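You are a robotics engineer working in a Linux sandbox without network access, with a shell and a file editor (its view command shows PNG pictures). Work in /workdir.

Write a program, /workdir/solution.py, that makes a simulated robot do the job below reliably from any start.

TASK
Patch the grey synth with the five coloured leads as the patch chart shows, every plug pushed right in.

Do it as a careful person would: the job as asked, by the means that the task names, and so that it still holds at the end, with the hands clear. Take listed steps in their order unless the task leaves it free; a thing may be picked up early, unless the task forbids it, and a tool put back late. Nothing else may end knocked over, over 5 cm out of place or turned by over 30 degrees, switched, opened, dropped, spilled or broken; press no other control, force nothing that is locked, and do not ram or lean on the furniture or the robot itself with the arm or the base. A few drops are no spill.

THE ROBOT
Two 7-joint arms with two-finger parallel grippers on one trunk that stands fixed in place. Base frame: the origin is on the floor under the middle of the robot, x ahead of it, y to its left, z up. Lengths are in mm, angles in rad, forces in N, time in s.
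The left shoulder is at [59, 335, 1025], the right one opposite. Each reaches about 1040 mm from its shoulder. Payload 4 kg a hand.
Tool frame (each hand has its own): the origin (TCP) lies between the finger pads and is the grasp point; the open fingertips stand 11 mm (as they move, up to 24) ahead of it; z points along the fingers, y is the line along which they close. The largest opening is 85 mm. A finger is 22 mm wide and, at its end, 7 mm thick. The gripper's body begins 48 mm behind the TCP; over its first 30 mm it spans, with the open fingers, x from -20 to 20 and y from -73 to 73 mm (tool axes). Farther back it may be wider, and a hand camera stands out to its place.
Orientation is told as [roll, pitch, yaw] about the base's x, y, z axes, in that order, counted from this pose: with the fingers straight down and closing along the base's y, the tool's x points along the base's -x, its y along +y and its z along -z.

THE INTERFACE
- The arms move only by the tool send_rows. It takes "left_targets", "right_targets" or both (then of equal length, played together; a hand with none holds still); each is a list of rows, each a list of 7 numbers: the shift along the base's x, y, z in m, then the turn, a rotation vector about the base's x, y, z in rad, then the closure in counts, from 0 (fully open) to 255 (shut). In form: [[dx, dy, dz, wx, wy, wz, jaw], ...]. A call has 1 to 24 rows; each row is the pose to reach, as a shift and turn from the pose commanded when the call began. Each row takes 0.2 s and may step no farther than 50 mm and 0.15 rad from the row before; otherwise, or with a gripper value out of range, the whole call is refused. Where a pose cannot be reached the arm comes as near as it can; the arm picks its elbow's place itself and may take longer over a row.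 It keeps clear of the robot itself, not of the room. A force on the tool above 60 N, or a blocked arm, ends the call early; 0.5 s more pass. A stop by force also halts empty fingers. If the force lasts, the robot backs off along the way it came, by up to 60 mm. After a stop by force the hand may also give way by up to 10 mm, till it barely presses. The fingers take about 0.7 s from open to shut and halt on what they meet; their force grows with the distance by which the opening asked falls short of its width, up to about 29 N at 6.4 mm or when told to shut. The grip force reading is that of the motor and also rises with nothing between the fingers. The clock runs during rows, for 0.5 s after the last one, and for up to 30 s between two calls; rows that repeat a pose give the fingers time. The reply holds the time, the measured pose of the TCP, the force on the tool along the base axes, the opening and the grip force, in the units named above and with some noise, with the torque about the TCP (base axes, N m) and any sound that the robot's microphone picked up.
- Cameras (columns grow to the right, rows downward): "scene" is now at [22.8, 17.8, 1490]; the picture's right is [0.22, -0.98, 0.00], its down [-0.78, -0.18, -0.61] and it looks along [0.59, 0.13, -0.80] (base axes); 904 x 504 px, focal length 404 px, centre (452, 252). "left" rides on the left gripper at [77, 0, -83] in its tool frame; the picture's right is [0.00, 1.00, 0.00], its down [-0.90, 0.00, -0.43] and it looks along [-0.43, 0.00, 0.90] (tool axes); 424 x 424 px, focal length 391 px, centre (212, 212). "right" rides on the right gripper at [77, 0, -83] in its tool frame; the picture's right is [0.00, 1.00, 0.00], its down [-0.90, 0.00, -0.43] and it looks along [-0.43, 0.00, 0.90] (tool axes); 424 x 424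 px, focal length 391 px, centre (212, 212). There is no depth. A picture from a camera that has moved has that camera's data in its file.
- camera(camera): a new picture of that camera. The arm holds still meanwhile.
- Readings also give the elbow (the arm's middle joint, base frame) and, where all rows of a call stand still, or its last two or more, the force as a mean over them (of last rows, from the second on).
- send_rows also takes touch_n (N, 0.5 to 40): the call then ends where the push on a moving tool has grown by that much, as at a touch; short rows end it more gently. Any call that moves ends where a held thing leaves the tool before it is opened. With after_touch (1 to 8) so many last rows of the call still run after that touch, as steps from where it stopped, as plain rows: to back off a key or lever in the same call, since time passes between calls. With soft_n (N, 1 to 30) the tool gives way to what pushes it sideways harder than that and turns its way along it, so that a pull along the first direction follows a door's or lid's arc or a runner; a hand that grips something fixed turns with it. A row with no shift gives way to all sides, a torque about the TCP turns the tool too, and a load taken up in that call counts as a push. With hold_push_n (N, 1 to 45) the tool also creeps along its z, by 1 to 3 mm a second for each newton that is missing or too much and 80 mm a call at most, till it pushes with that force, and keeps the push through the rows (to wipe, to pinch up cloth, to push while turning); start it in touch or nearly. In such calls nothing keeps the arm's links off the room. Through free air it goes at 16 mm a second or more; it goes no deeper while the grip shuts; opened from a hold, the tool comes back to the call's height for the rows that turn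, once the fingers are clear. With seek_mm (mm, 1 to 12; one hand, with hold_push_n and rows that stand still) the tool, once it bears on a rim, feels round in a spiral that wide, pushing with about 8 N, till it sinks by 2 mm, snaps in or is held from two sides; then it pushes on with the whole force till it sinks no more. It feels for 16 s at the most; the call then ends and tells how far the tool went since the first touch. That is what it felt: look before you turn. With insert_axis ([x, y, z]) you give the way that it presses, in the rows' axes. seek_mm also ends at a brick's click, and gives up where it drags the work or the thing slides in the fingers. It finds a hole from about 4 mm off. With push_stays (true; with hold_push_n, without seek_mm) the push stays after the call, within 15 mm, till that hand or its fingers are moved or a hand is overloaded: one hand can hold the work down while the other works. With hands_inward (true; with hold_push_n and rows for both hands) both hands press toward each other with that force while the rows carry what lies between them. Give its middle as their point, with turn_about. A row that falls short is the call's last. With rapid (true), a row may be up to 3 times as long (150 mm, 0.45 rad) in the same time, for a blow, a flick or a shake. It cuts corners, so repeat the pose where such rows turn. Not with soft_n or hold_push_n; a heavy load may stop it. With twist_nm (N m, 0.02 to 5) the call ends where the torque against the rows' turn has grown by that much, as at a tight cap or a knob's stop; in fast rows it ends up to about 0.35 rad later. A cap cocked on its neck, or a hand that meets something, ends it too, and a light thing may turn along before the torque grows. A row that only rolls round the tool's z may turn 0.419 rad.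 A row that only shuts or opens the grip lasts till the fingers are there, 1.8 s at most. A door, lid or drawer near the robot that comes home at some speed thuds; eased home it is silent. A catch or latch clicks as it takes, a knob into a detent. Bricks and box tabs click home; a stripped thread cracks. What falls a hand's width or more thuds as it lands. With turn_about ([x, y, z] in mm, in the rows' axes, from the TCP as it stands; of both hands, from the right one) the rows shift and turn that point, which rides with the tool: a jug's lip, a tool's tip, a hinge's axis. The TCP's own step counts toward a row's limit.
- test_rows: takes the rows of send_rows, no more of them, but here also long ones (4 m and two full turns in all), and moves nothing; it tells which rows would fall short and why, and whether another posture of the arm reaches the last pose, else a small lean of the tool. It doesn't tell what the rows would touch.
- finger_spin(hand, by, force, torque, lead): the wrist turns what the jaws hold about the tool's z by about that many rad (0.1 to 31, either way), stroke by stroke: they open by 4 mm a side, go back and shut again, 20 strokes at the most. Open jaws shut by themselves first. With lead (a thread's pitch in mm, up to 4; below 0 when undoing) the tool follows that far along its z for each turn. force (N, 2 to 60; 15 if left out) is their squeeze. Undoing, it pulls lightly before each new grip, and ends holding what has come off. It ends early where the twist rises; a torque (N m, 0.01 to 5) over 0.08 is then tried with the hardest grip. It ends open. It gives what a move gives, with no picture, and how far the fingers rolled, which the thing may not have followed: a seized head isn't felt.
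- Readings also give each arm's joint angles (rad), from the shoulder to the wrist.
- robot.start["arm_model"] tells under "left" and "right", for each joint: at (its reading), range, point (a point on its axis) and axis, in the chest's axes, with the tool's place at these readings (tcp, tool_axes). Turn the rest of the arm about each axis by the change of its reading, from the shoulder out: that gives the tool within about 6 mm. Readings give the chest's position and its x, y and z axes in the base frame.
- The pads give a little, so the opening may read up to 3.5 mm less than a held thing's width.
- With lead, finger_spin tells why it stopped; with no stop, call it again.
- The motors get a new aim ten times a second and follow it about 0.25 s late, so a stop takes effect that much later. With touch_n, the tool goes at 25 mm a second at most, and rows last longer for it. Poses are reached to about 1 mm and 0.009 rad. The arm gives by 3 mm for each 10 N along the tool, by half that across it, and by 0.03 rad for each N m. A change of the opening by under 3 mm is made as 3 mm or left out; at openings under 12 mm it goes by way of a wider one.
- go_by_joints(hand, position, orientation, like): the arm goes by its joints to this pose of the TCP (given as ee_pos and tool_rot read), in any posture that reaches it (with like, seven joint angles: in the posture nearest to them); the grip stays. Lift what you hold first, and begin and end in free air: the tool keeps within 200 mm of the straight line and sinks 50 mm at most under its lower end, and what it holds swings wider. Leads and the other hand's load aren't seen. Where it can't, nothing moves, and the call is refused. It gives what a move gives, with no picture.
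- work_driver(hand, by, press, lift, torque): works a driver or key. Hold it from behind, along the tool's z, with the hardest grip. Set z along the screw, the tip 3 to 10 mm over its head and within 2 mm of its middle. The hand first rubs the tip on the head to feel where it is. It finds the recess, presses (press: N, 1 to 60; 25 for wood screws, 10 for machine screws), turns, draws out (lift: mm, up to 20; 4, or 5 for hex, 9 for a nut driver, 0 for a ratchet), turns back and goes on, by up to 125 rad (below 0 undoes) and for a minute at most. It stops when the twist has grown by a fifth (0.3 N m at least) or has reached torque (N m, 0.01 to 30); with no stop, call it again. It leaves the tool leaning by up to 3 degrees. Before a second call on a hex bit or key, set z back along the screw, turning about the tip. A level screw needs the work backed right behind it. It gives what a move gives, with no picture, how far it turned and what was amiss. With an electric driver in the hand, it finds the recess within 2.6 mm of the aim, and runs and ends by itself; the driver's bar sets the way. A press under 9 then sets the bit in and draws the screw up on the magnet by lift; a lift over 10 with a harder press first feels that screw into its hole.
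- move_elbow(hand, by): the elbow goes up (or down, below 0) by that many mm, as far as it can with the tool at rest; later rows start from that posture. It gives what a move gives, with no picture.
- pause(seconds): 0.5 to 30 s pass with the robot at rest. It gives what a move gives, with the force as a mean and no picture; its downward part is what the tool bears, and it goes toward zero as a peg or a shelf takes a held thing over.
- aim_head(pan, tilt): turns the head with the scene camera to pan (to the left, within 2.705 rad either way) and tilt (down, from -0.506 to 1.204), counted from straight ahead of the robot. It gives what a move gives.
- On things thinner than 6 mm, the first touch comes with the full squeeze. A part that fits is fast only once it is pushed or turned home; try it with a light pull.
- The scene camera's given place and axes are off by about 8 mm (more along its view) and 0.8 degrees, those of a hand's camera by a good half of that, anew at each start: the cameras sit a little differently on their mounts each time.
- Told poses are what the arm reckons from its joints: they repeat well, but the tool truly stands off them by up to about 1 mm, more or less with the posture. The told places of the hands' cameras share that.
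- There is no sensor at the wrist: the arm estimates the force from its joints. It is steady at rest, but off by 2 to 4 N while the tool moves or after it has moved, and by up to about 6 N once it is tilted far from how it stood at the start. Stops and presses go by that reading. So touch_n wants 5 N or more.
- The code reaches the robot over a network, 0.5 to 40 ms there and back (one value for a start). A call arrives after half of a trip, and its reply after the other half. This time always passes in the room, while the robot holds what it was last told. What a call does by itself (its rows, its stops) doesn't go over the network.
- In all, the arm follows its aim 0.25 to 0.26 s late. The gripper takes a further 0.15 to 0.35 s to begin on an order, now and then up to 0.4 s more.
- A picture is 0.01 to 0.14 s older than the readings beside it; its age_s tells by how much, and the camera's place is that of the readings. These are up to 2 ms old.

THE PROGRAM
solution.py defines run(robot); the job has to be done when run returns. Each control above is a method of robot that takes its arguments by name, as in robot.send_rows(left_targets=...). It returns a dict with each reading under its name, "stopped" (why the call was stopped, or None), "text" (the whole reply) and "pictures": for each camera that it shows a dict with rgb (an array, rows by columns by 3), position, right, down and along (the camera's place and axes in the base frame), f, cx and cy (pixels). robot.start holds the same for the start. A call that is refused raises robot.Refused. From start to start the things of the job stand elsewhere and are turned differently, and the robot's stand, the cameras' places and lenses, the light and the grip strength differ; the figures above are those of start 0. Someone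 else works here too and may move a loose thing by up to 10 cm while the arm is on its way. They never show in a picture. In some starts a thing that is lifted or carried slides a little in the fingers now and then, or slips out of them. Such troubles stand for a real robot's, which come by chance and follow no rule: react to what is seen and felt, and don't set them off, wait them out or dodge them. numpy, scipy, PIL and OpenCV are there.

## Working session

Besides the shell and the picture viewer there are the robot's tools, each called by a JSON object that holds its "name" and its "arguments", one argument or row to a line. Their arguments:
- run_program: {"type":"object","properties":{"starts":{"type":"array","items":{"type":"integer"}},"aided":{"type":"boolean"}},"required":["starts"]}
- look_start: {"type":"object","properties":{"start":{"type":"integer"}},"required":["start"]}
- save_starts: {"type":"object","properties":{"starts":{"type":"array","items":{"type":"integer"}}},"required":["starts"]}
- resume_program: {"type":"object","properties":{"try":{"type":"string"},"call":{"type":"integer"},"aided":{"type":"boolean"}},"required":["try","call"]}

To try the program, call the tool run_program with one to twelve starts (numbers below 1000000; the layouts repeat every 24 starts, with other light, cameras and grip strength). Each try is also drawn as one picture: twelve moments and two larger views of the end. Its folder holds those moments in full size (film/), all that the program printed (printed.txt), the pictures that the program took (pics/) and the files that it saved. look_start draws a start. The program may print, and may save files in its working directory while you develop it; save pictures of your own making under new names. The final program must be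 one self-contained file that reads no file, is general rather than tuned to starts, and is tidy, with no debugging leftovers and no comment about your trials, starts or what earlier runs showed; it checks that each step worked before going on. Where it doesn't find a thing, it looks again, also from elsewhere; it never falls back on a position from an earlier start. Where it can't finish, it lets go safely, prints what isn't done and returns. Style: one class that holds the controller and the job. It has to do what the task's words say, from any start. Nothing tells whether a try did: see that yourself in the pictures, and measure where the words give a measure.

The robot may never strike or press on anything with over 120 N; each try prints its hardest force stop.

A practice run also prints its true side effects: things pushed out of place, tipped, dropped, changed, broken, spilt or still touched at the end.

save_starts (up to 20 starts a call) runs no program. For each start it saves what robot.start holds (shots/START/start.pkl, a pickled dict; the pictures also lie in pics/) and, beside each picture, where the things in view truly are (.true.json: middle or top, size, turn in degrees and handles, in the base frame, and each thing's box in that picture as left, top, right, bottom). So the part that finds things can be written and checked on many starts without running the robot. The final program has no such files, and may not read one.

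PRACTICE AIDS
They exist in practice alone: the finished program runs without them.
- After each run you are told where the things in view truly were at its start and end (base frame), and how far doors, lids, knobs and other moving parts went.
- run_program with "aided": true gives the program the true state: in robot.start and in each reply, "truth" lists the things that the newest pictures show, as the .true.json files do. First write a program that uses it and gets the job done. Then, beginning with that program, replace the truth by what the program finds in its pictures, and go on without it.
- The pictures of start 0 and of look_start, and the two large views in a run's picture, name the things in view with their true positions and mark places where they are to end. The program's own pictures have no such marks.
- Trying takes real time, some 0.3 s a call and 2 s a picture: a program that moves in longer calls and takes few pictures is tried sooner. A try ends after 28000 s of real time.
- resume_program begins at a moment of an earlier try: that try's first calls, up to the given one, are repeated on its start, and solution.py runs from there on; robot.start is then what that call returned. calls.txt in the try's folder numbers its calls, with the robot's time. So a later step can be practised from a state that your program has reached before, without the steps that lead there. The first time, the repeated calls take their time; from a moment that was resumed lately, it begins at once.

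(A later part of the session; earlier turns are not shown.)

```bash
cd /workdir && ls && cat mk.sh && wc -l src/*.py && cat src/a_head.py src/c_see.py
```

```text
ba0.py
ba1.py
base.py
body.py
cont.py
dg.sh
e1.py
e2.py
e24.py
e25.py
e26.py
e27.py
e28.py
e29.py
e3.py
e30.py
e31.py
e32.py
e33.py
e34.py
e35.py
e36.py
e4.py
e40.py
e41.py
e42.py
e43.py
e44.py
e45.py
e46.py
e47.py
e48.py
e49.py
e4d.py
ed.py
exp.py
final_061.py
hands.py
inhand.py
lay.py
lays.py
lg.sh
map999.png
maps.py
maps2.py
mk.sh
mkexp.py
mkres.py
mo.py
mock.py
mont.py
mp.py
pics
pushes.py
pushes2.py
rec.py
runs
seg.sh
shots
sol_keep.py
solution.py
src
src_016
src_018
src_020
src_021
src_023
src_024
src_025
src_029
src_032
src_033
src_039
src_045
src_049
src_057
src_058
src_061
start0
stress.py
syn.py
t_a.py
t_avg.py
t_back.py
t_cal.py
t_cal0.py
t_ch.py
t_ch0.py
t_chart.py
t_chart2.py
t_chart3.py
t_chart4.py
t_col.py
t_data.py
t_drag.py
t_elb.py
t_elb2.py
t_first.py
t_hand.py
t_head.py
t_ik.py
t_ik2.py
t_insp.py
t_insp2.py
t_map.py
t_moved.py
t_out.py
t_outd.py
t_outv.py
t_plan.py
t_plan2.py
t_plan3.py
t_plan4.py
t_plug.py
t_post.py
t_reach.py
t_reach2.py
t_ready.py
t_ref.py
t_res.py
t_st.py
t_st2.py
t_st3.py
t_st4.py
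t_syn.py
t_syn2.py
t_tail.py
t_touch.py
t_tow.py
t_tr.py
t_wall.py
t_white.py
t_why.py
trail.py
un.sh
v
cd /workdir
python3 - "$1" <<'PY'
import glob,re,sys
final=sys.argv[1]=='final'
parts=[open(f).read().strip('\n') for f in sorted(glob.glob('src/[a-y]_*.py'))]
s='\n\n'.join(parts)+'\n'
if final: s=re.sub(r'(?m)^ *self\.note\(.*\n','',s)
else: s+=open('src/z_dbg.py').read()
open('solution.py','w').write(s)
PY
python3 -m pyflakes solution.py 2>/dev/null; python3 -c "import solution"
  281 src/a_head.py
  183 src/b_move.py
  241 src/c_see.py
   99 src/d_map.py
  234 src/e_plan.py
  351 src/f_act.py
   55 src/z_dbg.py
 1444 total
"""Patches the synth as its chart shows, one plug at a time, with the left hand.

Lengths are in mm, angles in rad. A hand pose is [x, y, z, yaw, roll, tilt]: the camera side of the
hand faces the heading yaw, the fingers point ahead by tilt, and the hand leans to its right by roll.
Places at the synth are (u, d, h): right of the panel's middle, in front of it and over the table.
"""
from functools import cache
from itertools import permutations
from types import SimpleNamespace

import cv2
import numpy as np
from scipy import ndimage
from scipy.optimize import least_squares
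from scipy.spatial import KDTree
from scipy.spatial.transform import Rotation

TABLE = 730.0
UP = np.array([0.0, 0.0, 1.0])

# The hand, in its tool frame.
TCP = np.zeros(3)
LENS = np.array([77.0, 0.0, -83.0])
FINGER_REACH, FINGER_HALF_WIDTH = 23.5, 11.0
FINGERTIP = np.array([0.0, 0.0, FINGER_REACH])
OPEN, FOR_PLUG, FOR_CORD, SHUT = 0, 196, 214, 255
# Cross-sections (z, x from, x to, half-width in y) of the nearly shut hand and wrist, and of the camera.
HAND_SECTIONS = ((23, -11, 11, 18), (0, -13, 13, 25), (-26, -16, 16, 41), (-62, -16, 16, 64), (-90, -36, 36, 46),
                 (-140, -42, 42, 42), (-160, -48, 80, 50), (-360, -48, 48, 55))
CAMERA_SECTIONS = ((-72, 55, 102, 24), (-115, 55, 112, 24))
# Ways to take a plug, the best first: the hand's tilt, and how far ahead of the plug's middle the fingers reach.
GRIPS = ((0.26, 9.0), (0.26, 4.0), (0.39, 5.0), (0.52, 6.0))
CORD_GRIPS = ((0.0, 11.0), (0.26, 16.0))
LEAN = np.radians(30)

# The left arm: how near and far its wrist can be from the shoulder, and the room that its elbow needs.
SHOULDER, WRIST = np.array([59.0, 335.0, 1025.0]), np.array([0.0, 0.0, -309.0])
WRIST_RANGE, ELBOW_RADIUS, HEAD_ROOM = (260.0, 712.0), 75.0, 170.0
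AMPLE, MM_A_RAD = 65.0, 200.0     # a posture's margin that is enough, and what a joint's angle counts for in it
SWING_LIMIT = 190.0               # if the tool would stray farther, the robot takes a way of its own
HOME, HOME_POSTURE = np.array([520.0, 200.0, 1010.0, 0.0, 0.0, 0.15]), np.array([0.3, 0.3, 0.0, 1.7, 0.0, 1.0, -0.3])
PARKED = np.array([360.0, 340.0, 1120.0, 0.0, 0.0, 0.0])      # clear of the work and of the head camera's view

# The synth. Jacks 0 to 6 are the upper row and 7 to 13 the lower one, each from the left.
SYNTH_HALF_WIDTH, SYNTH_DEPTH, SYNTH_HEIGHT = 158.0, 99.0, 100.0
JACK_PITCH = 38.0
JACKS = np.array([(-123.5 + JACK_PITCH * (k + row / 2), 0, 72.5 - 35 * row) for row in (0, 1) for k in range(7)])

# How unsure the panel's x, y and yaw and the hand camera's seat are: at first, and once they have been measured.
UNKNOWN, SHIFTED = np.array([20, 20, 0.1] + [8] * 3 + [0.016] * 3), np.array([4, 4, 0.01] + [0] * 6)

# The chart draws the panel enlarged on a leaning card, its upper jacks at this height.
CHART_SCALE, CHART_LEAN, CHART_HEIGHT = 1.3, np.radians(30), 125.0

# A plug, along its axis from its middle.
PIN_TIP, BARREL_FRONT, BARREL_BACK, BOOT_END = 27.0, 13.0, -17.0, -27.0
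PLUG_RADIUS, CORD_RADIUS, PIN_LENGTH = 6.0, 1.45, PIN_TIP - BARREL_FRONT

# A lead that is held by one plug: the height at which it hangs free, and where the tip of the other one then is.
HANG_HEIGHT, HANG_TILT = 360.0, 0.5
HANGS_BEHIND, HANGS_BELOW = 85.0, 315.0
LEASH = 225.0           # how far from the cord's end at a jack its other end may be laid

CRUISE_HEIGHT = 180.0   # over any loop that stands up from the panel
CARRY_HEIGHT, TOW_HEIGHT = 95.0, 18.0
SHORTEST_LEG = 40.0     # how near to a plug's middle its cord can be pinched
TOW_LIMIT = 320.0       # the least x to which a cord is towed
SNAG_FORCE = 8.0
PUSH_FORCE = 24.0       # more would shift the synth
ROCK = 0.07             # by how much the hand tilts to and fro while it pushes
SAG = 1.2               # how far the pin's tip dips under a light push
# Where the pin feels for a jack (right, up), and the dips that a plug may have in the fingers.
PROBES = sorted(((1.8 * column, 2.0 * row + column % 2) for column in range(-2, 3) for row in range(-4, 4)),
                key=lambda offset: np.hypot(1.5 * offset[0], offset[1] - 0.3))[:27]
DIPS = (0.0, 0.13, -0.1, 0.26)
ROOM = 18.0             # free space that the fingers need beside a plug's axis
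ROUNDS = 60
# Where the table is mapped from: how far to either side, in front of the panel and up.
SURVEYS = ((190, 90, 370), (270, 190, 370), (260, 10, 330), (110, 130, 280))

# Hue, its tolerance and the saturation of the coloured leads.
HUES = {'red': (2, 14, 0.66), 'yellow': (46, 11, 0.72), 'green': (130, 35, 0.44), 'blue': (219, 20, 0.60)}
COLOURS = (*HUES, 'white')


def ahead(yaw):
    """The level unit vector with that heading."""
    return np.array([np.cos(yaw), np.sin(yaw), 0.0])


def hand_axes(yaw, roll, tilt):
    """The tool's axes, as columns."""
    return Rotation.from_euler('ZXY', [yaw, roll, -tilt]).as_matrix() * [1, -1, -1]


def nearest_turn(angle, reference):
    """The same direction as angle, within half a turn of reference."""
    return reference + (angle - reference + np.pi) % (2 * np.pi) - np.pi


def shifted(pose, point):
    """A hand's pose, told for another point of its tool frame."""
    return np.r_[pose[:3] + hand_axes(*pose[3:]) @ point, pose[3:]]


def raised(pose, height):
    """A pose, lifted to that height over the table if it is lower."""
    return np.r_[pose[:2], max(pose[2], TABLE + height), pose[3:]]


def tool_frames(poses, point=TCP, step=45.0):
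    """The tool's places and axes, a row apart, that take a point of it through the poses."""
    poses = np.array(poses, float)
    path = [poses[0]]
    for stop in poses[1:]:
        turn = np.abs(stop[3:] - path[-1][3:]).sum()
        way = np.linalg.norm(stop[:3] - path[-1][:3]) + turn * np.linalg.norm(point)
        path += list(np.linspace(path[-1], stop, 2 + int(max(way / step, turn / 0.14)))[1:])
    return [(pose[:3] - hand_axes(*pose[3:]) @ point, hand_axes(*pose[3:])) for pose in path]


def grid(*ranges):
    """All combinations of the given values, one to a row."""
    return np.stack(np.meshgrid(*ranges, indexing='ij'), -1).reshape(-1, len(ranges)).astype(float)


def batches(rows, size=10000):
    return np.array_split(rows, 1 + len(rows) // size)


def span(half, step):
    return np.arange(-half, half + step / 2, step)


def placed(points, poses):
    """Points (ahead, left, ...) of a thing at each of its poses (x, y, yaw): poses by points by coordinates."""
    points, poses = np.asarray(points, float), np.atleast_2d(poses)
    cos, sin = np.cos(poses[:, 2:3]), np.sin(poses[:, 2:3])
    result = np.repeat(points[None], len(poses), 0)
    result[..., 0] = poses[:, 0:1] + cos * points[:, 0] - sin * points[:, 1]
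    result[..., 1] = poses[:, 1:2] + sin * points[:, 0] + cos * points[:, 1]
    return result


def relative(points, pose):
    """How far ahead and to the left of a pose (x, y, yaw) the points are."""
    return placed(points[:, :2] - pose[:2], [0, 0, -pose[2]])[0].T


def polyline(*corners, step=4.0):
    """Points along the straight lines from corner to corner."""
    return np.concatenate([np.linspace(a, b, 2 + int(np.linalg.norm(np.subtract(b, a)) / step))
                           for a, b in zip(corners, corners[1:])])


def heading(offsets):
    return np.arctan2(offsets[..., 1], offsets[..., 0])


def risk(room, doubt):
    """The chance that the fingers find too little room, where so much is expected."""
    return 1 / (1 + np.exp((room - ROOM) / doubt))


def cheapest(options):
    """Of some pairs of a cost and a choice, the one that costs least."""
    return min(options, key=lambda option: option[0], default=(np.inf, None))


def unit(vector):
    return vector / np.linalg.norm(vector)


def hand_outline():
    """Points along the edges of the hand, in its tool frame."""
    return np.concatenate([polyline(*[(section[x], y * section[3], section[0]) for section in sections], step=12)
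                           for sections in (HAND_SECTIONS, CAMERA_SECTIONS) for x in (1, 2) for y in (-1, 0, 1)])


@cache
def lean_for(jack, filled):
    """The roll with which the hand passes the plugs in the filled jacks round a jack; None if there is none."""
    u, _, h = (JACKS[list(filled - {jack})] - JACKS[jack]).T
    z, _, _, half_width = np.transpose(HAND_SECTIONS)
    for lean in (0, LEAN, -LEAN):
        aside, up = u * np.cos(lean) - h * np.sin(lean), u * np.sin(lean) + h * np.cos(lean)
        if (np.abs(aside) > PLUG_RADIUS + np.interp(up, FINGER_REACH - 2 - z, half_width, left=-np.inf)).all():
            return lean
    return None


def swivel(postures):
    """How far the upper arm is turned about itself; beyond a quarter turn the elbow goes behind the shoulder."""
    return np.abs(postures[..., [0, 2]]).max(-1)


def camera_pose(x, y, z, yaw, tilt):
    """The hand's pose that has its camera at a place."""
    return shifted(np.array([x, y, z, yaw, 0, tilt]), -LENS)


def table_grasp(pose, tilt, front):
    """The hand's pose with its fingertips just over the table, reaching to front ahead of a pose (x, y, yaw)."""
    low = FINGER_REACH * np.cos(tilt) + FINGER_HALF_WIDTH * np.sin(tilt)
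    fore = FINGER_REACH * np.sin(tilt) + FINGER_HALF_WIDTH * np.cos(tilt)
    yaw = nearest_turn(pose[2], heading(pose[:2] - SHOULDER[:2]) + 0.25)
    return np.r_[np.r_[pose[:2], TABLE + low + 0.8] + ahead(yaw) * (front - fore), yaw, 0, tilt]


def held(pose, grasp):
    """A plug at a pose (x, y, yaw) on the table as a grasp holds it: its tip in the tool frame and the hand's tilt."""
    tip = np.r_[pose[:2], TABLE + PLUG_RADIUS] + PIN_TIP * ahead(grasp[3])
    return SimpleNamespace(tip=(tip - grasp[:3]) @ hand_axes(*grasp[3:]) * [1, 0, 1], tilt=grasp[5])


def tip_in(grip):
    """Where in the tool frame a grip holds the tip of a plug."""
    return held(np.zeros(3), table_grasp(np.zeros(3), *grip)).tip


def drawn(places, *radii):
    """Where the chart draws places on the panel (ahead, left, height); with radii, circles of points round them."""
    offsets = [radius * ahead(angle)[[0, 2, 1]] for radius in radii for angle in np.arange(8) * np.pi / 4]
    u, _, h = np.concatenate([places + offset for offset in offsets or [0]]).T
    down = CHART_SCALE * (JACKS[0, 2] - h)
    return np.c_[-down * np.sin(CHART_LEAN), -CHART_SCALE * u, CHART_HEIGHT - down * np.cos(CHART_LEAN)]


def sample(image, pixels):
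    """The image's values at pixels (..., column and row); zero outside it."""
    return ndimage.map_coordinates(image, np.moveaxis(pixels[..., ::-1], -1, 0), order=1)


def tints(rgb):
    """For each coloured lead, how well each pixel fits its colour, from 0 to 1; then hue and saturation."""
    hue, saturation, value = cv2.split(cv2.cvtColor(rgb / np.float32(255), cv2.COLOR_RGB2HSV))
    saturation = saturation * value / (value + 0.05)
    fits = {}
    for colour, (middle, tolerance, full) in HUES.items():
        off = np.abs((hue - middle + 180) % 360 - 180)
        fits[colour] = np.clip((saturation / full - 0.2) / 0.65, 0, 1) * np.clip(3 - 2.5 * off / tolerance, 0, 1)
    return fits, hue, saturation


def bright_strips(light, tinted, known):
    """How much each pixel of a map looks like part of a bright thing that is no wider than a plug, from 0 to 1."""
    light = cv2.GaussianBlur(light, (0, 0), 0.8)
    usual = ndimage.percentile_filter(np.where(known, light, np.median(light[known]))[2::5, 2::5], 70, 11)
    bare = np.where(cv2.dilate(tinted, np.ones((5, 5))) < 0.4, light, cv2.resize(usual, light.shape[::-1]))
    ground = cv2.morphologyEx(np.where(known, bare, np.float32(255)), cv2.MORPH_OPEN,
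                              cv2.getStructuringElement(cv2.MORPH_ELLIPSE, (17, 17)))
    return np.clip((light / (ground + 1) - 1.14) / 0.26, 0, 1)


class Patcher:
    """Finds the synth, reads its chart, and patches it lead by lead."""

    def __init__(self, robot):
        self.robot = robot
        self.state = robot.start
        self.jaw = OPEN
        self.yaw = 0.0                              # the hand's last yaw, which tells which way round it has turned
        self.mount = np.zeros(6)                    # how the hand camera truly sits: shift and turn in its own axes
        self.panel = None                           # x, y and yaw of the foot of the panel's middle
        self.chart = None                           # x, y and yaw of the drawing on the chart
        self.patch = {}                             # colour: its two jacks
        self.filled = {}                            # jack: colour
        self.proud = []                             # the jacks whose plugs stood out when last looked at
        self.checked = True                         # whether the synth and its plugs are known to be as noted
        self.popped = False                         # whether a plug was heard coming out since they were looked at
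        self.wall = SHOULDER[1] + 120               # the y of the wall on the left; taken as close till it is seen
        self.edge = None                            # the x of the table's front edge
        self.offsets = [SAG / 2 * UP]               # from jacks as seen to where the pin was best aimed
        self.shortfalls = [0.0]                     # how far over each grasp on the table the hand came to rest
        self.map = None
< truncated lines 432-438 >
...----------------------------------------------- pictures

    def look(self, camera='left'):
        """A new picture, with its colour cast taken out."""
        picture = self.robot.camera(camera=camera)['pictures'][camera]
        rgb = np.asarray(picture['rgb'], np.float32)
        grey = rgb.mean(2)
        neutral = (grey > 40) & (grey < 235) & (np.ptp(rgb, axis=2) < 0.25 * grey)
        if neutral.sum() > 500:
            rgb = rgb / np.median(rgb[neutral] / grey[neutral][:, None], 0)
        return SimpleNamespace(
            rgb=cv2.GaussianBlur(rgb, (0, 0), 0.6), on_hand=camera == 'left', tool=self.tool(),
            place=np.array(picture['position'], float), f=picture['f'],
            axes=np.array([picture['right'], picture['down'], picture['along']], float).T,
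            centre=np.array([picture['cx'], picture['cy']]) - 0.5)

    def look_from(self, *stations, then=()):
        """Pictures with the hand's camera at each station (x, y, z, yaw, tilt), ready for the poses to follow."""
        self.jaw, views = OPEN, []
        for station in stations:
            self.fly(camera_pose(*station), *then)
            views.append(self.look())
        return views

    def project(self, view, points):
        """The pixels (column, row) at which a view shows points."""
        seen = (points - view.place) @ view.axes
        if view.on_hand:
            seen = (seen - self.mount[:3]) @ Rotation.from_rotvec(self.mount[3:]).as_matrix()
        return view.centre + view.f * seen[..., :2] / np.maximum(seen[..., 2:], 1)

    # ------------------------------------------------------------------ the synth

    def at(self, places):
        """Base coordinates of places (u, d, h)."""
        x, y, yaw = self.panel
        return [x, y, TABLE] + np.asarray(places, float) @ [ahead(yaw - np.pi / 2), -ahead(yaw), UP]

    def local(self, points):
        """The places (u, d, h) of points in base coordinates."""
        x, y, yaw = self.panel
        return (np.asarray(points, float) - [x, y, TABLE]) @ np.transpose([ahead(yaw - np.pi / 2), -ahead(yaw), UP])

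    def best_pose(self, view, parts, poses):
        """The pose (x, y, yaw) at which a model fits a view best, refined from the best of those given; its score.

        Each part is a set of points (ahead, left, height), an image and the weight of its mean at these points.
        """
        for size in (1, 0.5, 0.25, 0):
            scores = np.concatenate([
                sum(weight * sample(image, self.project(view, placed(points + TABLE * UP, some))).mean(1)
                    for points, image, weight in parts)
                for some in batches(poses)])
            best = poses[np.argsort(-scores)[:300]]
            poses = np.unique((best[:, None] + size * grid(*[span(1, 1)] * 3) * [4, 2, 0.024]).reshape(-1, 3), axis=0)
        return best[0], scores.max()

    def match_synth(self, view, poses):
        """Fits the synth to a view: a bluish box with brown cheeks, a pale band and two rows of dark jacks."""
        red, green, blue = cv2.split(view.rgb)
        warm, light = (red - blue) / (red + blue + 20), np.log((green + 5) / (np.median(green) + 5))
        brown = np.clip(warm / 0.2, 0, 1) * np.clip((red - green) / (red + green + 20) / 0.08, 0, 1)
        bluish = np.clip(-warm / 0.06, -1, 1)
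        cheeks = np.r_[grid(np.linspace(5, 90, 7), (-153, 153), [100]), grid([-1], (-153, 153), np.linspace(10, 90, 7))]
        beside = np.r_[grid((15, 45, 80), (-140, 140), [97]), grid([0], (-140, 140), (20, 50, 80))]
        along = span(135, 45)
        upper, lower = np.r_[grid((8, 88), along, [97]), grid([0], along, [64])], grid([0], along, (12, 52))
        jacks = JACKS[:, [1, 0, 2]] * [1, -1, 1]
        return self.best_pose(view, (
            (cheeks, brown, 1), (beside, brown, -0.7), (upper, bluish, 0.4), (lower, bluish, -0.4),
            (jacks, light, -1.5), (np.r_[jacks + [0, 14, 0], jacks - [0, 14, 0]], light, 1.5)), poses)

    def read_discs(self, view, jacks):
        """Which of the jacks at those places have a disc of each colour on the chart; None if that isn't clear.

        A white disc is hardly brighter than the paper, so it is told by the dark rim all round it.
        """
        about = (jacks + grid(span(6, 1.5), [0], span(3, 1.5))[:, None]).reshape(-1, 3)
        pixels = self.project(view, placed(drawn(about, 2.5, 5.5, 7, 8.5) + TABLE * UP, self.chart)[0])
        middle, *rim = pixels.reshape(4, 8, -1, len(jacks), 2)
        fits, _, saturation = tints(view.rgb)
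        shares = {colour: sample(fit, middle).mean((0, 1)) for colour, fit in fits.items()}
        inner, rim = sample(grey := view.rgb.mean(2), middle).mean(0) + 1, sample(grey, np.array(rim)).min(0)
        pale = (sample(saturation, middle).mean((0, 1)) < 0.15) & (inner.min(0) > 0.55 * inner.max(0))
        shares['white'] = pale * np.clip(4 - 4 * np.percentile(rim, 75, 0) / inner, 0, 1).max(0)
        self.note('', setattr(self, 'info', dict(shares, rim=(1 - np.percentile(rim, 75, 0) / inner).max(0), sat=sample(saturation, middle).mean((0, 1)), dark=inner.min(0) / inner.max(0))), quiet=True)
        patch = {}
        for colour, share in shares.items():
            upper, lower = rows = share.reshape(2, -1)
            second, first = np.sort(rows)[:, -2:].T
            if (first < 0.35).any() or (second > first / 2).any():
                return None
            patch[colour] = (int(upper.argmax()), int(lower.argmax()) + len(upper))
        in_view = ((middle > 0) & (middle < 2 * view.centre)).all()
        return patch if in_view and len(set(sum(patch.values(), ()))) == 2 * len(patch) else None

    def read_chart(self, view):
        """Which jacks the chart's drawing of the panel joins by each colour; None if it doesn't read clearly.

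        The jacks are evenly spaced, so the drawing may be one of them aside from where it fits best.
        """
        grey = view.rgb.mean(2)
        light = grey / cv2.medianBlur(np.clip(grey, 1, 255).astype(np.uint8), 41)
        marked = np.maximum.reduce([*tints(view.rgb)[0].values(), np.clip(2.2 - 2.5 * light, 0, 1)])
        bluish = np.clip((view.rgb[..., 2] - view.rgb[..., 0]) / (grey + 10) / 0.15, 0, 1) * (1 - marked)
        band, paper = grid((-138, -104, 124, 138), [0], (68, 82)), grid((-138, -124, 104, 140), [0], (30, 44))
        parts = ((drawn(JACKS, 2.5, 5.5), marked, 1), (drawn(JACKS + [JACK_PITCH / 2, 0, 0]), marked, -0.5),
                 (drawn(band), bluish, 0.4), (drawn(paper), bluish, -0.4))
        pose, score = self.best_pose(view, parts, grid(range(780, 1060, 8), range(-100, 480, 6), span(0.42, 0.06)))
        self.note('chart', pose, round(score, 2))
        if score < 0.7:
            return None
        self.chart = pose
        readings = (self.read_discs(view, JACKS + [aside, 0, 0]) for aside in (0, -JACK_PITCH, JACK_PITCH))
        return next(filter(None, readings), None)

    def find_patch(self, overview):
        """Reads the chart until two pictures agree."""
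        self.chart = self.panel + [220, 0, 0]
        readings = [self.read_chart(overview)]
        for aside, back in ((0, 330), (-70, 340), (70, 340), (-140, 360), (140, 360), (0, 300)):
            station = (self.chart[0] - back, min(self.chart[1] + aside, self.wall - 120), TABLE + 430, 0, 1.05)
            patch = self.read_chart(*self.look_from(station))
            if patch and patch in readings:
                return patch
            readings.append(patch)
        raise RuntimeError('the chart could not be read')

    def find_edges(self, view):
        """The x of the bright table's front edge and the y of its left one, where the wall is."""
        def darkest_step(xs, ys, axis, inward):
            points = grid(xs, ys, [TABLE]).reshape(len(xs), len(ys), 3)
            inside, outside = (sample(light, self.project(view, points + way * np.array(inward))) for way in (1, -1))
            return np.median(inside - outside, 1 - axis).argmax()
        light = np.log(view.rgb.mean(2) + 5)
        xs, ys = np.arange(250, self.panel[0] - 150, 2), np.arange(self.panel[1] + 200, 700, 2)
        front = xs[darkest_step(xs, self.panel[1] + span(220, 10), 0, (7, 0, 0))]
        return np.array([front, ys[darkest_step(front + np.arange(20, 400, 10), ys, 1, (0, -7, 0))]])

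    def plugs_shown(self, view):
        """The filled jacks where a view shows the plug; white is too like the panel to be told."""
        fits, barrel = tints(view.rgb)[0], grid([0], (6, 14, 22), [0])
        return {jack for jack, colour in self.filled.items() if colour in fits
                and sample(fits[colour], self.project(view, self.at(JACKS[jack] + barrel))).mean() > 0.6}

    def sight_jacks(self, view, reach=4):
        """The pixel of each empty jack that shows within reach of where it is expected."""
        across, step = span(7 + reach, 0.25), 0.25
        patch = grid(across, [0], across)
        ring = np.clip((np.hypot(*np.meshgrid(span(7, step), span(7, step))) - 5.5) / 0.8 + 0.5, 0, 1)
        grey, found = view.rgb.mean(2), {}
        for jack in set(range(len(JACKS))) - self.plugs_shown(view):
            pixels = self.project(view, self.at(JACKS[jack] + patch))
            if pixels.min() < 0 or pixels.max() > len(grey) - 1:
                continue
            fit = cv2.matchTemplate(sample(grey, pixels).reshape(len(across), -1), ring.astype(np.float32),
                                    cv2.TM_CCOEFF_NORMED)
            best = np.unravel_index(fit.argmax(), fit.shape)
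            if fit.max() > 0.7 and 0 < min(best) and max(best) < len(fit) - 1:
                u, h = np.array(ndimage.center_of_mass(np.maximum(fit - fit.max() + 0.04, 0))) * step - reach
                found[jack] = self.project(view, self.at(JACKS[jack] + [u, 0, h]))
        return found

    def fit_panel(self, views, reach, doubts):
        """Fits the panel's pose and the camera's seat, which are unsure by the doubts, to the jacks in some views.

        Gives by how many pixels each sighted jack then misses.
        """
        def misses(change):
            self.panel, self.mount = np.split(before + change * doubts, [3])
            jacks = self.at(JACKS)
            return np.concatenate([self.project(view, jacks[jack]) - pixel for view, jack, pixel in sighted] + [change])
        before = np.r_[self.panel, self.mount]
        sighted = [(view, *sighting) for view in views for sighting in self.sight_jacks(view, reach).items()]
        fit = least_squares(misses, np.zeros(len(doubts)), loss='soft_l1')
        return np.hypot(*misses(fit.x)[:-len(doubts)].reshape(-1, 2).T)

    def follow_panel(self, *views):
        """Takes up small shifts of the synth. Tells whether its jacks and plugs are still about where they were."""
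        self.note('', setattr(self, 'p0', self.panel), quiet=True)
        self.fit_panel(views, 7, SHIFTED)
        misses = self.fit_panel(views, 7, SHIFTED)
        self.note('   follow', (self.panel - self.p0) * [1, 1, 100], misses)
        plugs = sum(len(self.plugs_shown(view)) for view in views)
        return len(misses) + plugs > len(views) and np.mean(np.r_[misses, 0] < 2.5) > 0.6

    def panel_station(self, u, yaw):
        """A station from which the hand's camera sees a part of the panel as squarely as the arm allows."""
        stations = [(*self.at([u, d, 215]), yaw, tilt) for d, tilt in ((110, 0.78), (90, 0.67), (70, 0.55))]
        return next((station for station in stations if self.reaches(camera_pose(*station))), stations[-1])

    def measure_panel(self):
        """From a rough pose of the synth, measures its jacks with the hand's camera. Tells whether they showed."""
        enough = (len(JACKS) - len(self.filled)) / 3
        views = self.look_from((*self.at([0, 180, 420]), self.panel[2], 0.78))
        self.panel, _ = self.match_synth(views[0], self.panel + grid(span(64, 8), span(56, 4), span(0.16, 0.04)))
        self.note('far', self.panel, len(self.sight_jacks(views[0], 6)))
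        if len(self.fit_panel(views, 6, SHIFTED)) < enough:
            return False
        views += self.look_from(*[self.panel_station(u, self.panel[2] / 2 + turn)
                                  for u, turn in ((-70, 0), (0, -0.5), (0, 0.5), (70, 0))])
        self.fit_panel(views, 9, UNKNOWN)
        misses = self.fit_panel(views, 5, UNKNOWN)
        self.note('near', self.panel, self.mount, len(misses), np.percentile(np.r_[misses, 0], [50, 90, 100]))
        return (misses < 1.5).sum() > enough * len(views)

    def find_panel(self):
        """Finds the synth with the head camera, trying each likely place with the hand's. Gives the head's view."""
        for pan, hand_y in ((0.25, PARKED[1]), (0.05, PARKED[1]), (0.4, -100)):
            self.fly(np.r_[PARKED[0], hand_y, PARKED[2:]])
            self.state = self.robot.aim_head(pan=pan, tilt=0.85)
            overview, untried = self.look('scene'), grid(range(480, 880, 10), range(-200, 520, 5), span(0.7, 0.07))
            for _ in range(2):
                rough, score = self.match_synth(overview, untried)
                self.note('head', rough, round(score, 2))
                if score < 0.5:
                    break
                self.panel, untried = rough, untried[np.linalg.norm(untried[:, :2] - rough[:2], axis=1) > 60]
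                self.edge, self.wall = corner = self.find_edges(overview)
                if self.measure_panel():
                    self.edge, self.wall = corner + (self.panel - rough)[:2]
                    self.map = None
                    return overview
        raise RuntimeError('the synth was not found')

    def stands_out(self, view, jack):
        """How far the outline of the plug in a jack shows out from where it is when right in; zero if it is hidden."""
        middle, forward, step, reach = self.at(JACKS[jack] + [0, BARREL_FRONT, 0]), ahead(self.panel[2]), 0.25, 12
        side = np.cross(forward, middle - view.place)
        slant = (middle - view.place) @ forward / np.linalg.norm(side)
        along, across = np.meshgrid(span(26, step), span(9, step), indexing='ij')
        rim = slant * np.sqrt(np.maximum(PLUG_RADIUS ** 2 - across ** 2, 0))
        outline = (rim > 0) & (along < BARREL_FRONT + rim) & ((along > BARREL_BACK - rim) | (np.abs(across) < 3))
        places = grid(span(26 + reach, step), span(13, step)).reshape(-1, len(span(13, step)), 2)
        pixels = self.project(view, middle + places @ [forward, unit(side)])
        fits = {colour: sample(fit, pixels) for colour, fit in tints(view.rgb)[0].items()}
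        light = np.log(sample(view.rgb.mean(2), pixels) + 5)
        own = fits.pop(self.filled[jack], (light - np.percentile(light, 35, 1, keepdims=True)) / 0.25)
        patch = np.where(np.max([*fits.values()], 0) > 0.5, 0.6, np.clip(own, 0.5, 0.7))
        fit = cv2.matchTemplate(np.float32(patch), np.float32(outline), cv2.TM_CCOEFF_NORMED).max(1)
        return reach - step * fit.argmax() if fit.max() > 0.6 else 0.0
```

```bash
cd /workdir && tail -n 15 src/a_head.py && cat src/b_move.py src/d_map.py
```

```text
        self.filled = {}                            # jack: colour
        self.proud = []                             # the jacks whose plugs stood out when last looked at
        self.checked = True                         # whether the synth and its plugs are known to be as noted
        self.popped = False                         # whether a plug was heard coming out since they were looked at
        self.wall = SHOULDER[1] + 120               # the y of the wall on the left; taken as close till it is seen
        self.edge = None                            # the x of the table's front edge
        self.offsets = [SAG / 2 * UP]               # from jacks as seen to where the pin was best aimed
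        self.shortfalls = [0.0]                     # how far over each grasp on the table the hand came to rest
        self.map = None
        self.attempts = []                          # (colour, place) of each plug or cord that has been tried for
        self.drapes = []                            # (colour, place) from which each lead has been let down
        self.setbacks = dict.fromkeys(COLOURS, 0)   # how often each lead had to be laid out or was not found
        self.presses = [0] * len(JACKS)             # how often the plug in each jack has been pressed again
        self.outline = hand_outline()

    # ------------------------------------------------------------------ moving

    def tool(self, hand='left'):
        """The measured place and axes of a tool."""
        turn = Rotation.from_euler('xyz', self.state[hand + '_tool_rot']).as_matrix()
        return np.array(self.state[hand + '_ee_pos'], float), turn * [-1, 1, -1]

    def pose(self, point=TCP):
        """The left hand's pose, told for a point of its tool frame."""
        place, axes = self.tool()
        yaw, roll, pitch = Rotation.from_matrix(axes * [1, -1, -1]).as_euler('ZXY')
        return np.r_[place + axes @ point, nearest_turn(yaw, self.yaw), roll, -pitch]

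    def send(self, rows, **options):
        """Sends rows of a shift and a turn to the left hand, which keeps its grip."""
        self.state = self.robot.send_rows(left_targets=[[*map(float, row), self.jaw] for row in rows], **options)
        self.yaw = self.pose()[3]
        self.popped |= self.heard('pop')

    def heard(self, sound):
        return any(line.startswith('heard') and sound in line for line in self.state['text'].splitlines())

    def travel(self, *stops, point=TCP, step=45.0, rest=1, **options):
        """Takes a point of the tool through the poses given. Tells whether it arrived."""
        frames = tool_frames([self.pose(point), *stops], point, step)
        frames += frames[-1:] * rest
        while len(frames) > 1:
            if len(self.safe_part(frames[:21])) < len(frames[:21]):
                self.shift_elbow(frames[:21])
            (place, axes), *following = self.safe_part(frames[:21])
            if not following:
                return False
            self.send([np.r_[(p - place) / 1000, Rotation.from_matrix(a @ axes.T).as_rotvec()] for p, a in following],
                      **options)
            if self.state['stopped'] or np.linalg.norm(self.tool()[0] - following[-1][0]) > 12:
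                return False
            frames = frames[len(following):]
        miss = self.pose(point) - stops[-1]
        return np.linalg.norm(miss[:3]) < 4 and np.linalg.norm(miss[3:]) < 0.04

    def settle(self, pose, point=TCP):
        """Takes out what little is left between the measured pose and the one wanted. Tells whether it is little."""
        for _ in range(2):
            miss = self.pose(point) - pose
            if np.linalg.norm(miss[:3]) > 3:
                return False
            if np.linalg.norm(miss[:3]) > 0.4 or np.linalg.norm(miss[3:]) > 0.006:
                self.travel(pose, point=point, step=5)
        return np.linalg.norm((self.pose(point) - pose)[:3]) < 2.5

    def nudge(self, shift, step=2.5, rest=2):
        """Shifts the commanded pose, which differs from the measured one while the hand pushes."""
        count = 1 + int(np.linalg.norm(shift) / step)
        self.send([np.r_[np.asarray(shift) * min(k / count, 1) / 1000, 0, 0, 0] for k in range(1, count + rest + 1)])

    def set_jaw(self, jaw):
        """Moves the fingers and gives their opening."""
        self.jaw = jaw
        self.send([np.zeros(6)] * 2)
        return self.state['left_grip_width']

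    def force(self):
        return np.array(self.state['left_wrist_force'], float)

    def posture(self):
        return np.array([self.state['left_joint angles']], float)

    def arm(self, postures):
        """For each row of joint angles: the joints' places, how they move the tool, and the tool's place and axes."""
        model = self.robot.start['arm_model']['left']
        turn = np.tile(np.transpose(self.state['chest axes']), (len(postures), 1, 1))
        shift, joints, spins = self.state['chest position'], [], []
        for point, axis, angles in zip(model['point'], model['axis'], (postures - model['at']).T):
            joints.append(turn @ point + shift)
            spins.append(turn @ axis)
            turn = Rotation.from_rotvec(spins[-1] * angles[:, None]).as_matrix() @ turn
            shift = joints[-1] - turn @ point
        joints, spins, tcp = np.stack(joints, 1), np.stack(spins, 1), turn @ model['tcp'] + shift
        effects = np.concatenate([np.cross(spins, tcp[:, None] - joints) / 1000, spins], 2)
        return joints, effects, tcp, turn @ np.transpose(model['tool_axes'])

    def foresee(self, postures, frames):
        """What becomes of each posture at each of the tool frames, which the arm follows by the least joint motion."""
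        course = []
        for place, axes in frames:
            for _ in range(2):
                _, effects, tcp, tool = self.arm(postures)
                miss = np.c_[(place - tcp) / 1000, Rotation.from_matrix(axes @ tool.transpose(0, 2, 1)).as_rotvec()]
                damped = effects.transpose(0, 2, 1) @ effects + 2e-4 * np.eye(6)
                postures = postures + (effects @ np.linalg.solve(damped, miss[..., None]))[..., 0]
            course.append(postures)
        return np.array(course)

    def margins(self, postures):
        """How far each posture keeps the elbow from the wall and the head, and the joints from their ends."""
        low, high = np.transpose(self.robot.start['arm_model']['left']['range'])
        x, y, _ = self.arm(postures.reshape(-1, 7))[0][:, 3].T.reshape(3, *postures.shape[:-1])
        return np.minimum.reduce([self.wall - ELBOW_RADIUS - y, np.hypot(x, y) - HEAD_ROOM,
                                  MM_A_RAD * np.minimum(postures - low, high - postures).min(-1)])

    def safe(self, postures):
        """Whether each posture has a margin, or at least about as much as the present one."""
        return self.margins(postures) > min(self.margins(self.posture())[0] - 4, 0)

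    def safe_part(self, frames):
        """The first tool frames, as far as the arm keeps its margins."""
        return frames[:1 + np.cumprod(self.safe(self.foresee(self.posture(), frames[1:]))).sum()]

    def ease(self, postures, frames):
        """The least margin of each posture along the frames; also from a straight wrist, where it would flip."""
        course = self.foresee(postures, frames)
        return np.minimum(self.margins(course), MM_A_RAD * np.abs(course[..., 5])).min(0)

    def better_postures(self, least, pose, *then):
        """The postures at a pose that the arm can swing to, with more ease for the poses to follow; the best first."""
        guesses = HOME_POSTURE + np.outer(span(1.8, 0.15), [0.7, 0, 1, 0, -0.3, 0, 0])
        postures = self.foresee(guesses, tool_frames([HOME] * 3 + [pose] * 3))[-1]
        flipped = postures * [1, 1, 1, 1, 1, -1, 1] + np.pi * np.array([0, 0, 0, 0, 1, 0, 1])
        postures = nearest_turn(np.r_[postures, flipped], 0)
        swings = np.linspace(self.posture(), postures, 12)[1:]
        _, _, places, axes = self.arm(swings.reshape(-1, 7))
        hands = (places[:, None] + self.outline[::4] @ axes.transpose(0, 2, 1)).reshape(*swings.shape[:2], -1, 3)
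        strays = KDTree(polyline(self.tool()[0], pose[:3])).query(places)[0].reshape(swings.shape[:2])
        free = ((hands[..., 1] < self.wall - 4) & (hands[..., 2] > TABLE + CRUISE_HEIGHT - 60)).all((0, 2))
        free &= (self.safe(swings) & (strays < SWING_LIMIT)).all(0) & (swivel(postures) < np.pi / 2)
        scores = np.minimum(self.ease(postures, tool_frames([pose, *then])), AMPLE) - 4 * np.abs(postures[:, 4])
        self.note('   posture', round(least), '->', round(scores[free].max(initial=-999)))
        return [postures[index] for index in np.argsort(-scores) if free[index] and scores[index] > least]

    def swing(self, pose, posture):
        """Takes the hand to a pose by the joints. Tells whether the robot would."""
        turn = Rotation.from_matrix(hand_axes(*pose[3:]) * [-1, 1, -1]).as_euler('xyz')
        try:
            self.state = self.robot.go_by_joints(hand='left', position=pose[:3].tolist(), orientation=turn.tolist(),
                                                 like=posture.tolist())
        except self.robot.Refused:
            self.note('   REFUSED', pose, posture)
            return False
        self.yaw = pose[3]
        return True

    def shift_elbow(self, frames):
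        """With the tool at rest, moves the elbow in small steps to where it suits the tool frames to follow."""
        pose, idle = self.pose(), np.linalg.svd(self.arm(self.posture())[1][0])[0][:, -1]
        options = []
        for step in (idle, -idle):
            way = self.posture()
            while len(way) < 10 and self.safe(way).all() and swivel(way[-1]) <= max(swivel(way[0]), np.pi / 2):
                options.append((3 * len(way) - min(self.ease(way[-1:], frames)[0], AMPLE), way[1:]))
                way = np.r_[way, self.foresee(way[-1:] + 0.25 * unit(step), frames[:1])[0]]
                step = way[-1] - way[-2]
        self.note('   elbow', round(options[0][0]), '->', round(cheapest(options)[0]), n := len(cheapest(options)[1]), quiet=not n and options[0][0] < -30)
        for posture in cheapest(options)[1]:
            if not self.swing(pose, posture):
                break

    def fly(self, pose, *then):
        """Takes the empty hand over the leads to a pose, if need be in a new posture that suits the poses to follow."""
        if self.pose()[2] < TABLE + CRUISE_HEIGHT - 10:
            self.travel(raised(self.pose(), CRUISE_HEIGHT), step=25)
        over = raised(pose, CRUISE_HEIGHT)
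        as_it_is = self.ease(self.posture(), tool_frames([self.pose(), over, pose, *then]))[0]
        if as_it_is < AMPLE - 15:
            for posture in self.better_postures(as_it_is, over, pose, *then):
                if self.swing(over, posture):
                    break
        return self.travel(over, pose, rest=3)

    def clear_the_stage(self):
        """Parks the right hand and takes the left one home, where its camera is on the far side.

        It goes by way of an upright upper arm, about which the shoulder can unwind without swinging the elbow out.
        """
        shift = (np.array([380, -400, 1120]) - self.tool('right')[0]) / 1000
        count = 1 + int(np.linalg.norm(shift) / 0.045)
        self.state = self.robot.send_rows(
            right_targets=[[*map(float, shift * k / count), 0, 0, 0, OPEN] for k in range(1, count + 1)])
        first, *_, last = self.posture()[0]
        upright = np.array([[first, 0, first - 0.4, np.pi / 2, 0, np.pi / 2, last]])
        _, _, (place,), (axes,) = self.arm(upright)
        self.swing(np.r_[place, heading(axes[:, 0]), 0, 0], *upright)
        self.swing(HOME, HOME_POSTURE)

    # ------------------------------------------------------------------ the leads on the table

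    def read_map(self, layer, points):
        """The values of one of the map's layers at points on the table."""
        return sample(layer, points[..., :2] - self.map.corner)

    def draw_map(self, view, fresh=0.0):
        """Enters a view in the map where no view has looked more steeply down, and in a cone fresh wide."""
        pixels = self.project(view, self.map.points).astype(np.float32)
        rows, columns = (np.indices(view.rgb.shape[:2]) - view.centre[::-1, None, None]) / view.f
        clear = np.uint8((rows < 0.09) | (np.abs(columns) < 0.3))
        hidden = [grid((-161, 161), (3, -102), (0, 102))]
        hidden += [JACKS[jack] + grid((-8, 8), (0, 42), (-8, 8)) for jack in self.filled]
        for box in hidden:
            cv2.fillConvexPoly(clear, cv2.convexHull(np.int32(self.project(view, self.at(box)).round())), 0)
        seen = cv2.remap(clear, pixels, None, cv2.INTER_NEAREST) > 0
        rgb = cv2.remap(view.rgb, pixels, None, cv2.INTER_LINEAR, borderMode=cv2.BORDER_REPLICATE)
        layers, hue, saturation = tints(rgb)
        layers['white'] = np.clip(3 - 10 * saturation, 0, 1) * bright_strips(
            rgb.mean(2), np.maximum.reduce([*layers.values()]), seen & (self.map.points[..., 0] > self.edge + 12))
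        tan = np.uint8((saturation > 0.3) & (np.abs(hue - 28) < 13) & seen & (self.map.points[..., 0] > self.edge + 25))
        layers['foreign'] = cv2.dilate(cv2.erode(tan, np.ones((7, 7))), np.ones((35, 35)))
        slant = np.linalg.norm(self.map.points[..., :2] - view.place[:2], axis=2) / (view.place[2] - TABLE)
        better = seen & (slant < np.maximum(self.map.slant, fresh))
        self.map.slant[better] = slant[better]
        for name, layer in layers.items():
            self.map.layers.setdefault(name, np.zeros(seen.shape, np.float32))[better] = layer[better]

    def survey(self, number):
        """Maps the table round the synth, a pixel to the mm. Tells whether the synth is where it was.

        The first of the surveys begins a new map; the others are drawn over it.
        """
        if number == 0 or self.map is None:
            corner = np.round(self.panel[:2]) - [400, 450]
            x, y = np.meshgrid(np.arange(620) + corner[0], np.arange(900) + corner[1])
            self.map = SimpleNamespace(corner=corner, layers={}, slant=np.full(x.shape, np.inf),
                                       points=np.dstack([x, y, np.full(x.shape, TABLE + PLUG_RADIUS)]))
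        self.map.slant += 10
        apart, out, height = SURVEYS[number]
        places = self.at([(-apart, out, height), (0, out + 30, height), (apart, out, height)])
        places[:, 1] = np.clip(places[:, 1], -150, self.wall - 110)
        views = self.look_from(*[(*place, 0, 0.52) for place in places[::1 if self.pose()[1] > self.panel[1] else -1]])
        for view in views:
            self.draw_map(view)
        return any(self.sight_jacks(view) or len(self.plugs_shown(view)) > 1 for view in views)

    def match_plug(self, colour, poses):
        """How well a plug of that colour fits the map at each pose (x, y, yaw)."""
        barrel = grid(np.linspace(-15.5, 11.5, 10), (-4.5, -2, 0, 2, 4.5))
        tail = grid(np.arange(-40, -18, 3), [0])
        sides = grid(np.linspace(-15, 11, 8), (-7.5, 7.5))
        ends = np.r_[grid((14.5, 17, 21), (-4.5, -3, 3, 4.5)), grid((-19, -23, -27), (-6, 6))]
        return sum(weight * self.read_map(self.map.layers[colour], placed(points, poses)).mean(1)
                   for points, weight in ((barrel, 0.75), (tail, 0.25), (sides, -0.4), (ends, -0.6)))

    def loose_plugs(self, colour):
        """The plugs of that colour that the map shows on the table."""
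        thick = cv2.blur(self.map.layers[colour], (9, 9)) > 0.7
        thick &= cv2.blur(self.map.layers[colour], (35, 35)) < 0.62
        spots = self.map.points[::2, ::2, :2][thick[::2, ::2]]
        if not len(spots):
            return []
        poses = np.array([(x, y, yaw) for x, y in spots for yaw in np.arange(0, 2 * np.pi, np.pi / 15)])
        scores = np.concatenate([self.match_plug(colour, some) for some in batches(poses)])
        plugs = []
        while len(plugs) < 2 - list(self.filled.values()).count(colour) and scores.max() > 0.35:
            pose = poses[scores.argmax()]
            for size in (1, 0.25):
                trials = pose + size * grid(span(3, 1), span(3, 1), span(0.16, 0.04))
                fits = self.match_plug(colour, trials)
                pose = trials[fits.argmax()]
            along, aside = relative(poses, pose)
            scores[(np.abs(along) < 25) & (np.abs(aside) < 9)] = 0
            if fits.max() > 0.5:
                plugs.append(SimpleNamespace(colour=colour, pose=pose, score=fits.max()))
        return plugs

    def mapped_points(self, *colours):
        """The x and y of points on the leads named."""
        solid = False
        for colour in colours:
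            mask = cv2.morphologyEx(np.uint8(self.map.layers[colour] > 0.45), cv2.MORPH_OPEN, np.ones((2, 2)))
            _, labels, stats, _ = cv2.connectedComponentsWithStats(mask)
            solid |= (mask > 0) & (stats[labels, cv2.CC_STAT_AREA] > 30)
        return self.map.points[::2, ::2, :2][(solid & (self.map.points[..., 0] > self.edge + 10))[::2, ::2]]

    def cord_pieces(self, colour):
        """Poses (x, y, yaw) on straight pieces of the cord of that colour, each in one of its two directions."""
        line, sides = grid(span(12, 3), [0]), grid(span(12, 4), (-4.5, 4.5))
        spots = self.mapped_points(colour)
        poses = np.array([(x, y, yaw) for x, y in spots for yaw in span(np.pi / 2, np.pi / 30)[1:]]).reshape(-1, 3)
        fits = sum(weight * self.read_map(self.map.layers[colour], placed(points, poses)).mean(1)
                   for points, weight in ((line, 1), (sides, -1)))
        pieces = []
        while fits.max(initial=0) > 0.55:
            pieces.append(poses[fits.argmax()])
            fits[np.linalg.norm(poses[:, :2] - pieces[-1][:2], axis=1) < 7] = 0
        return pieces
```

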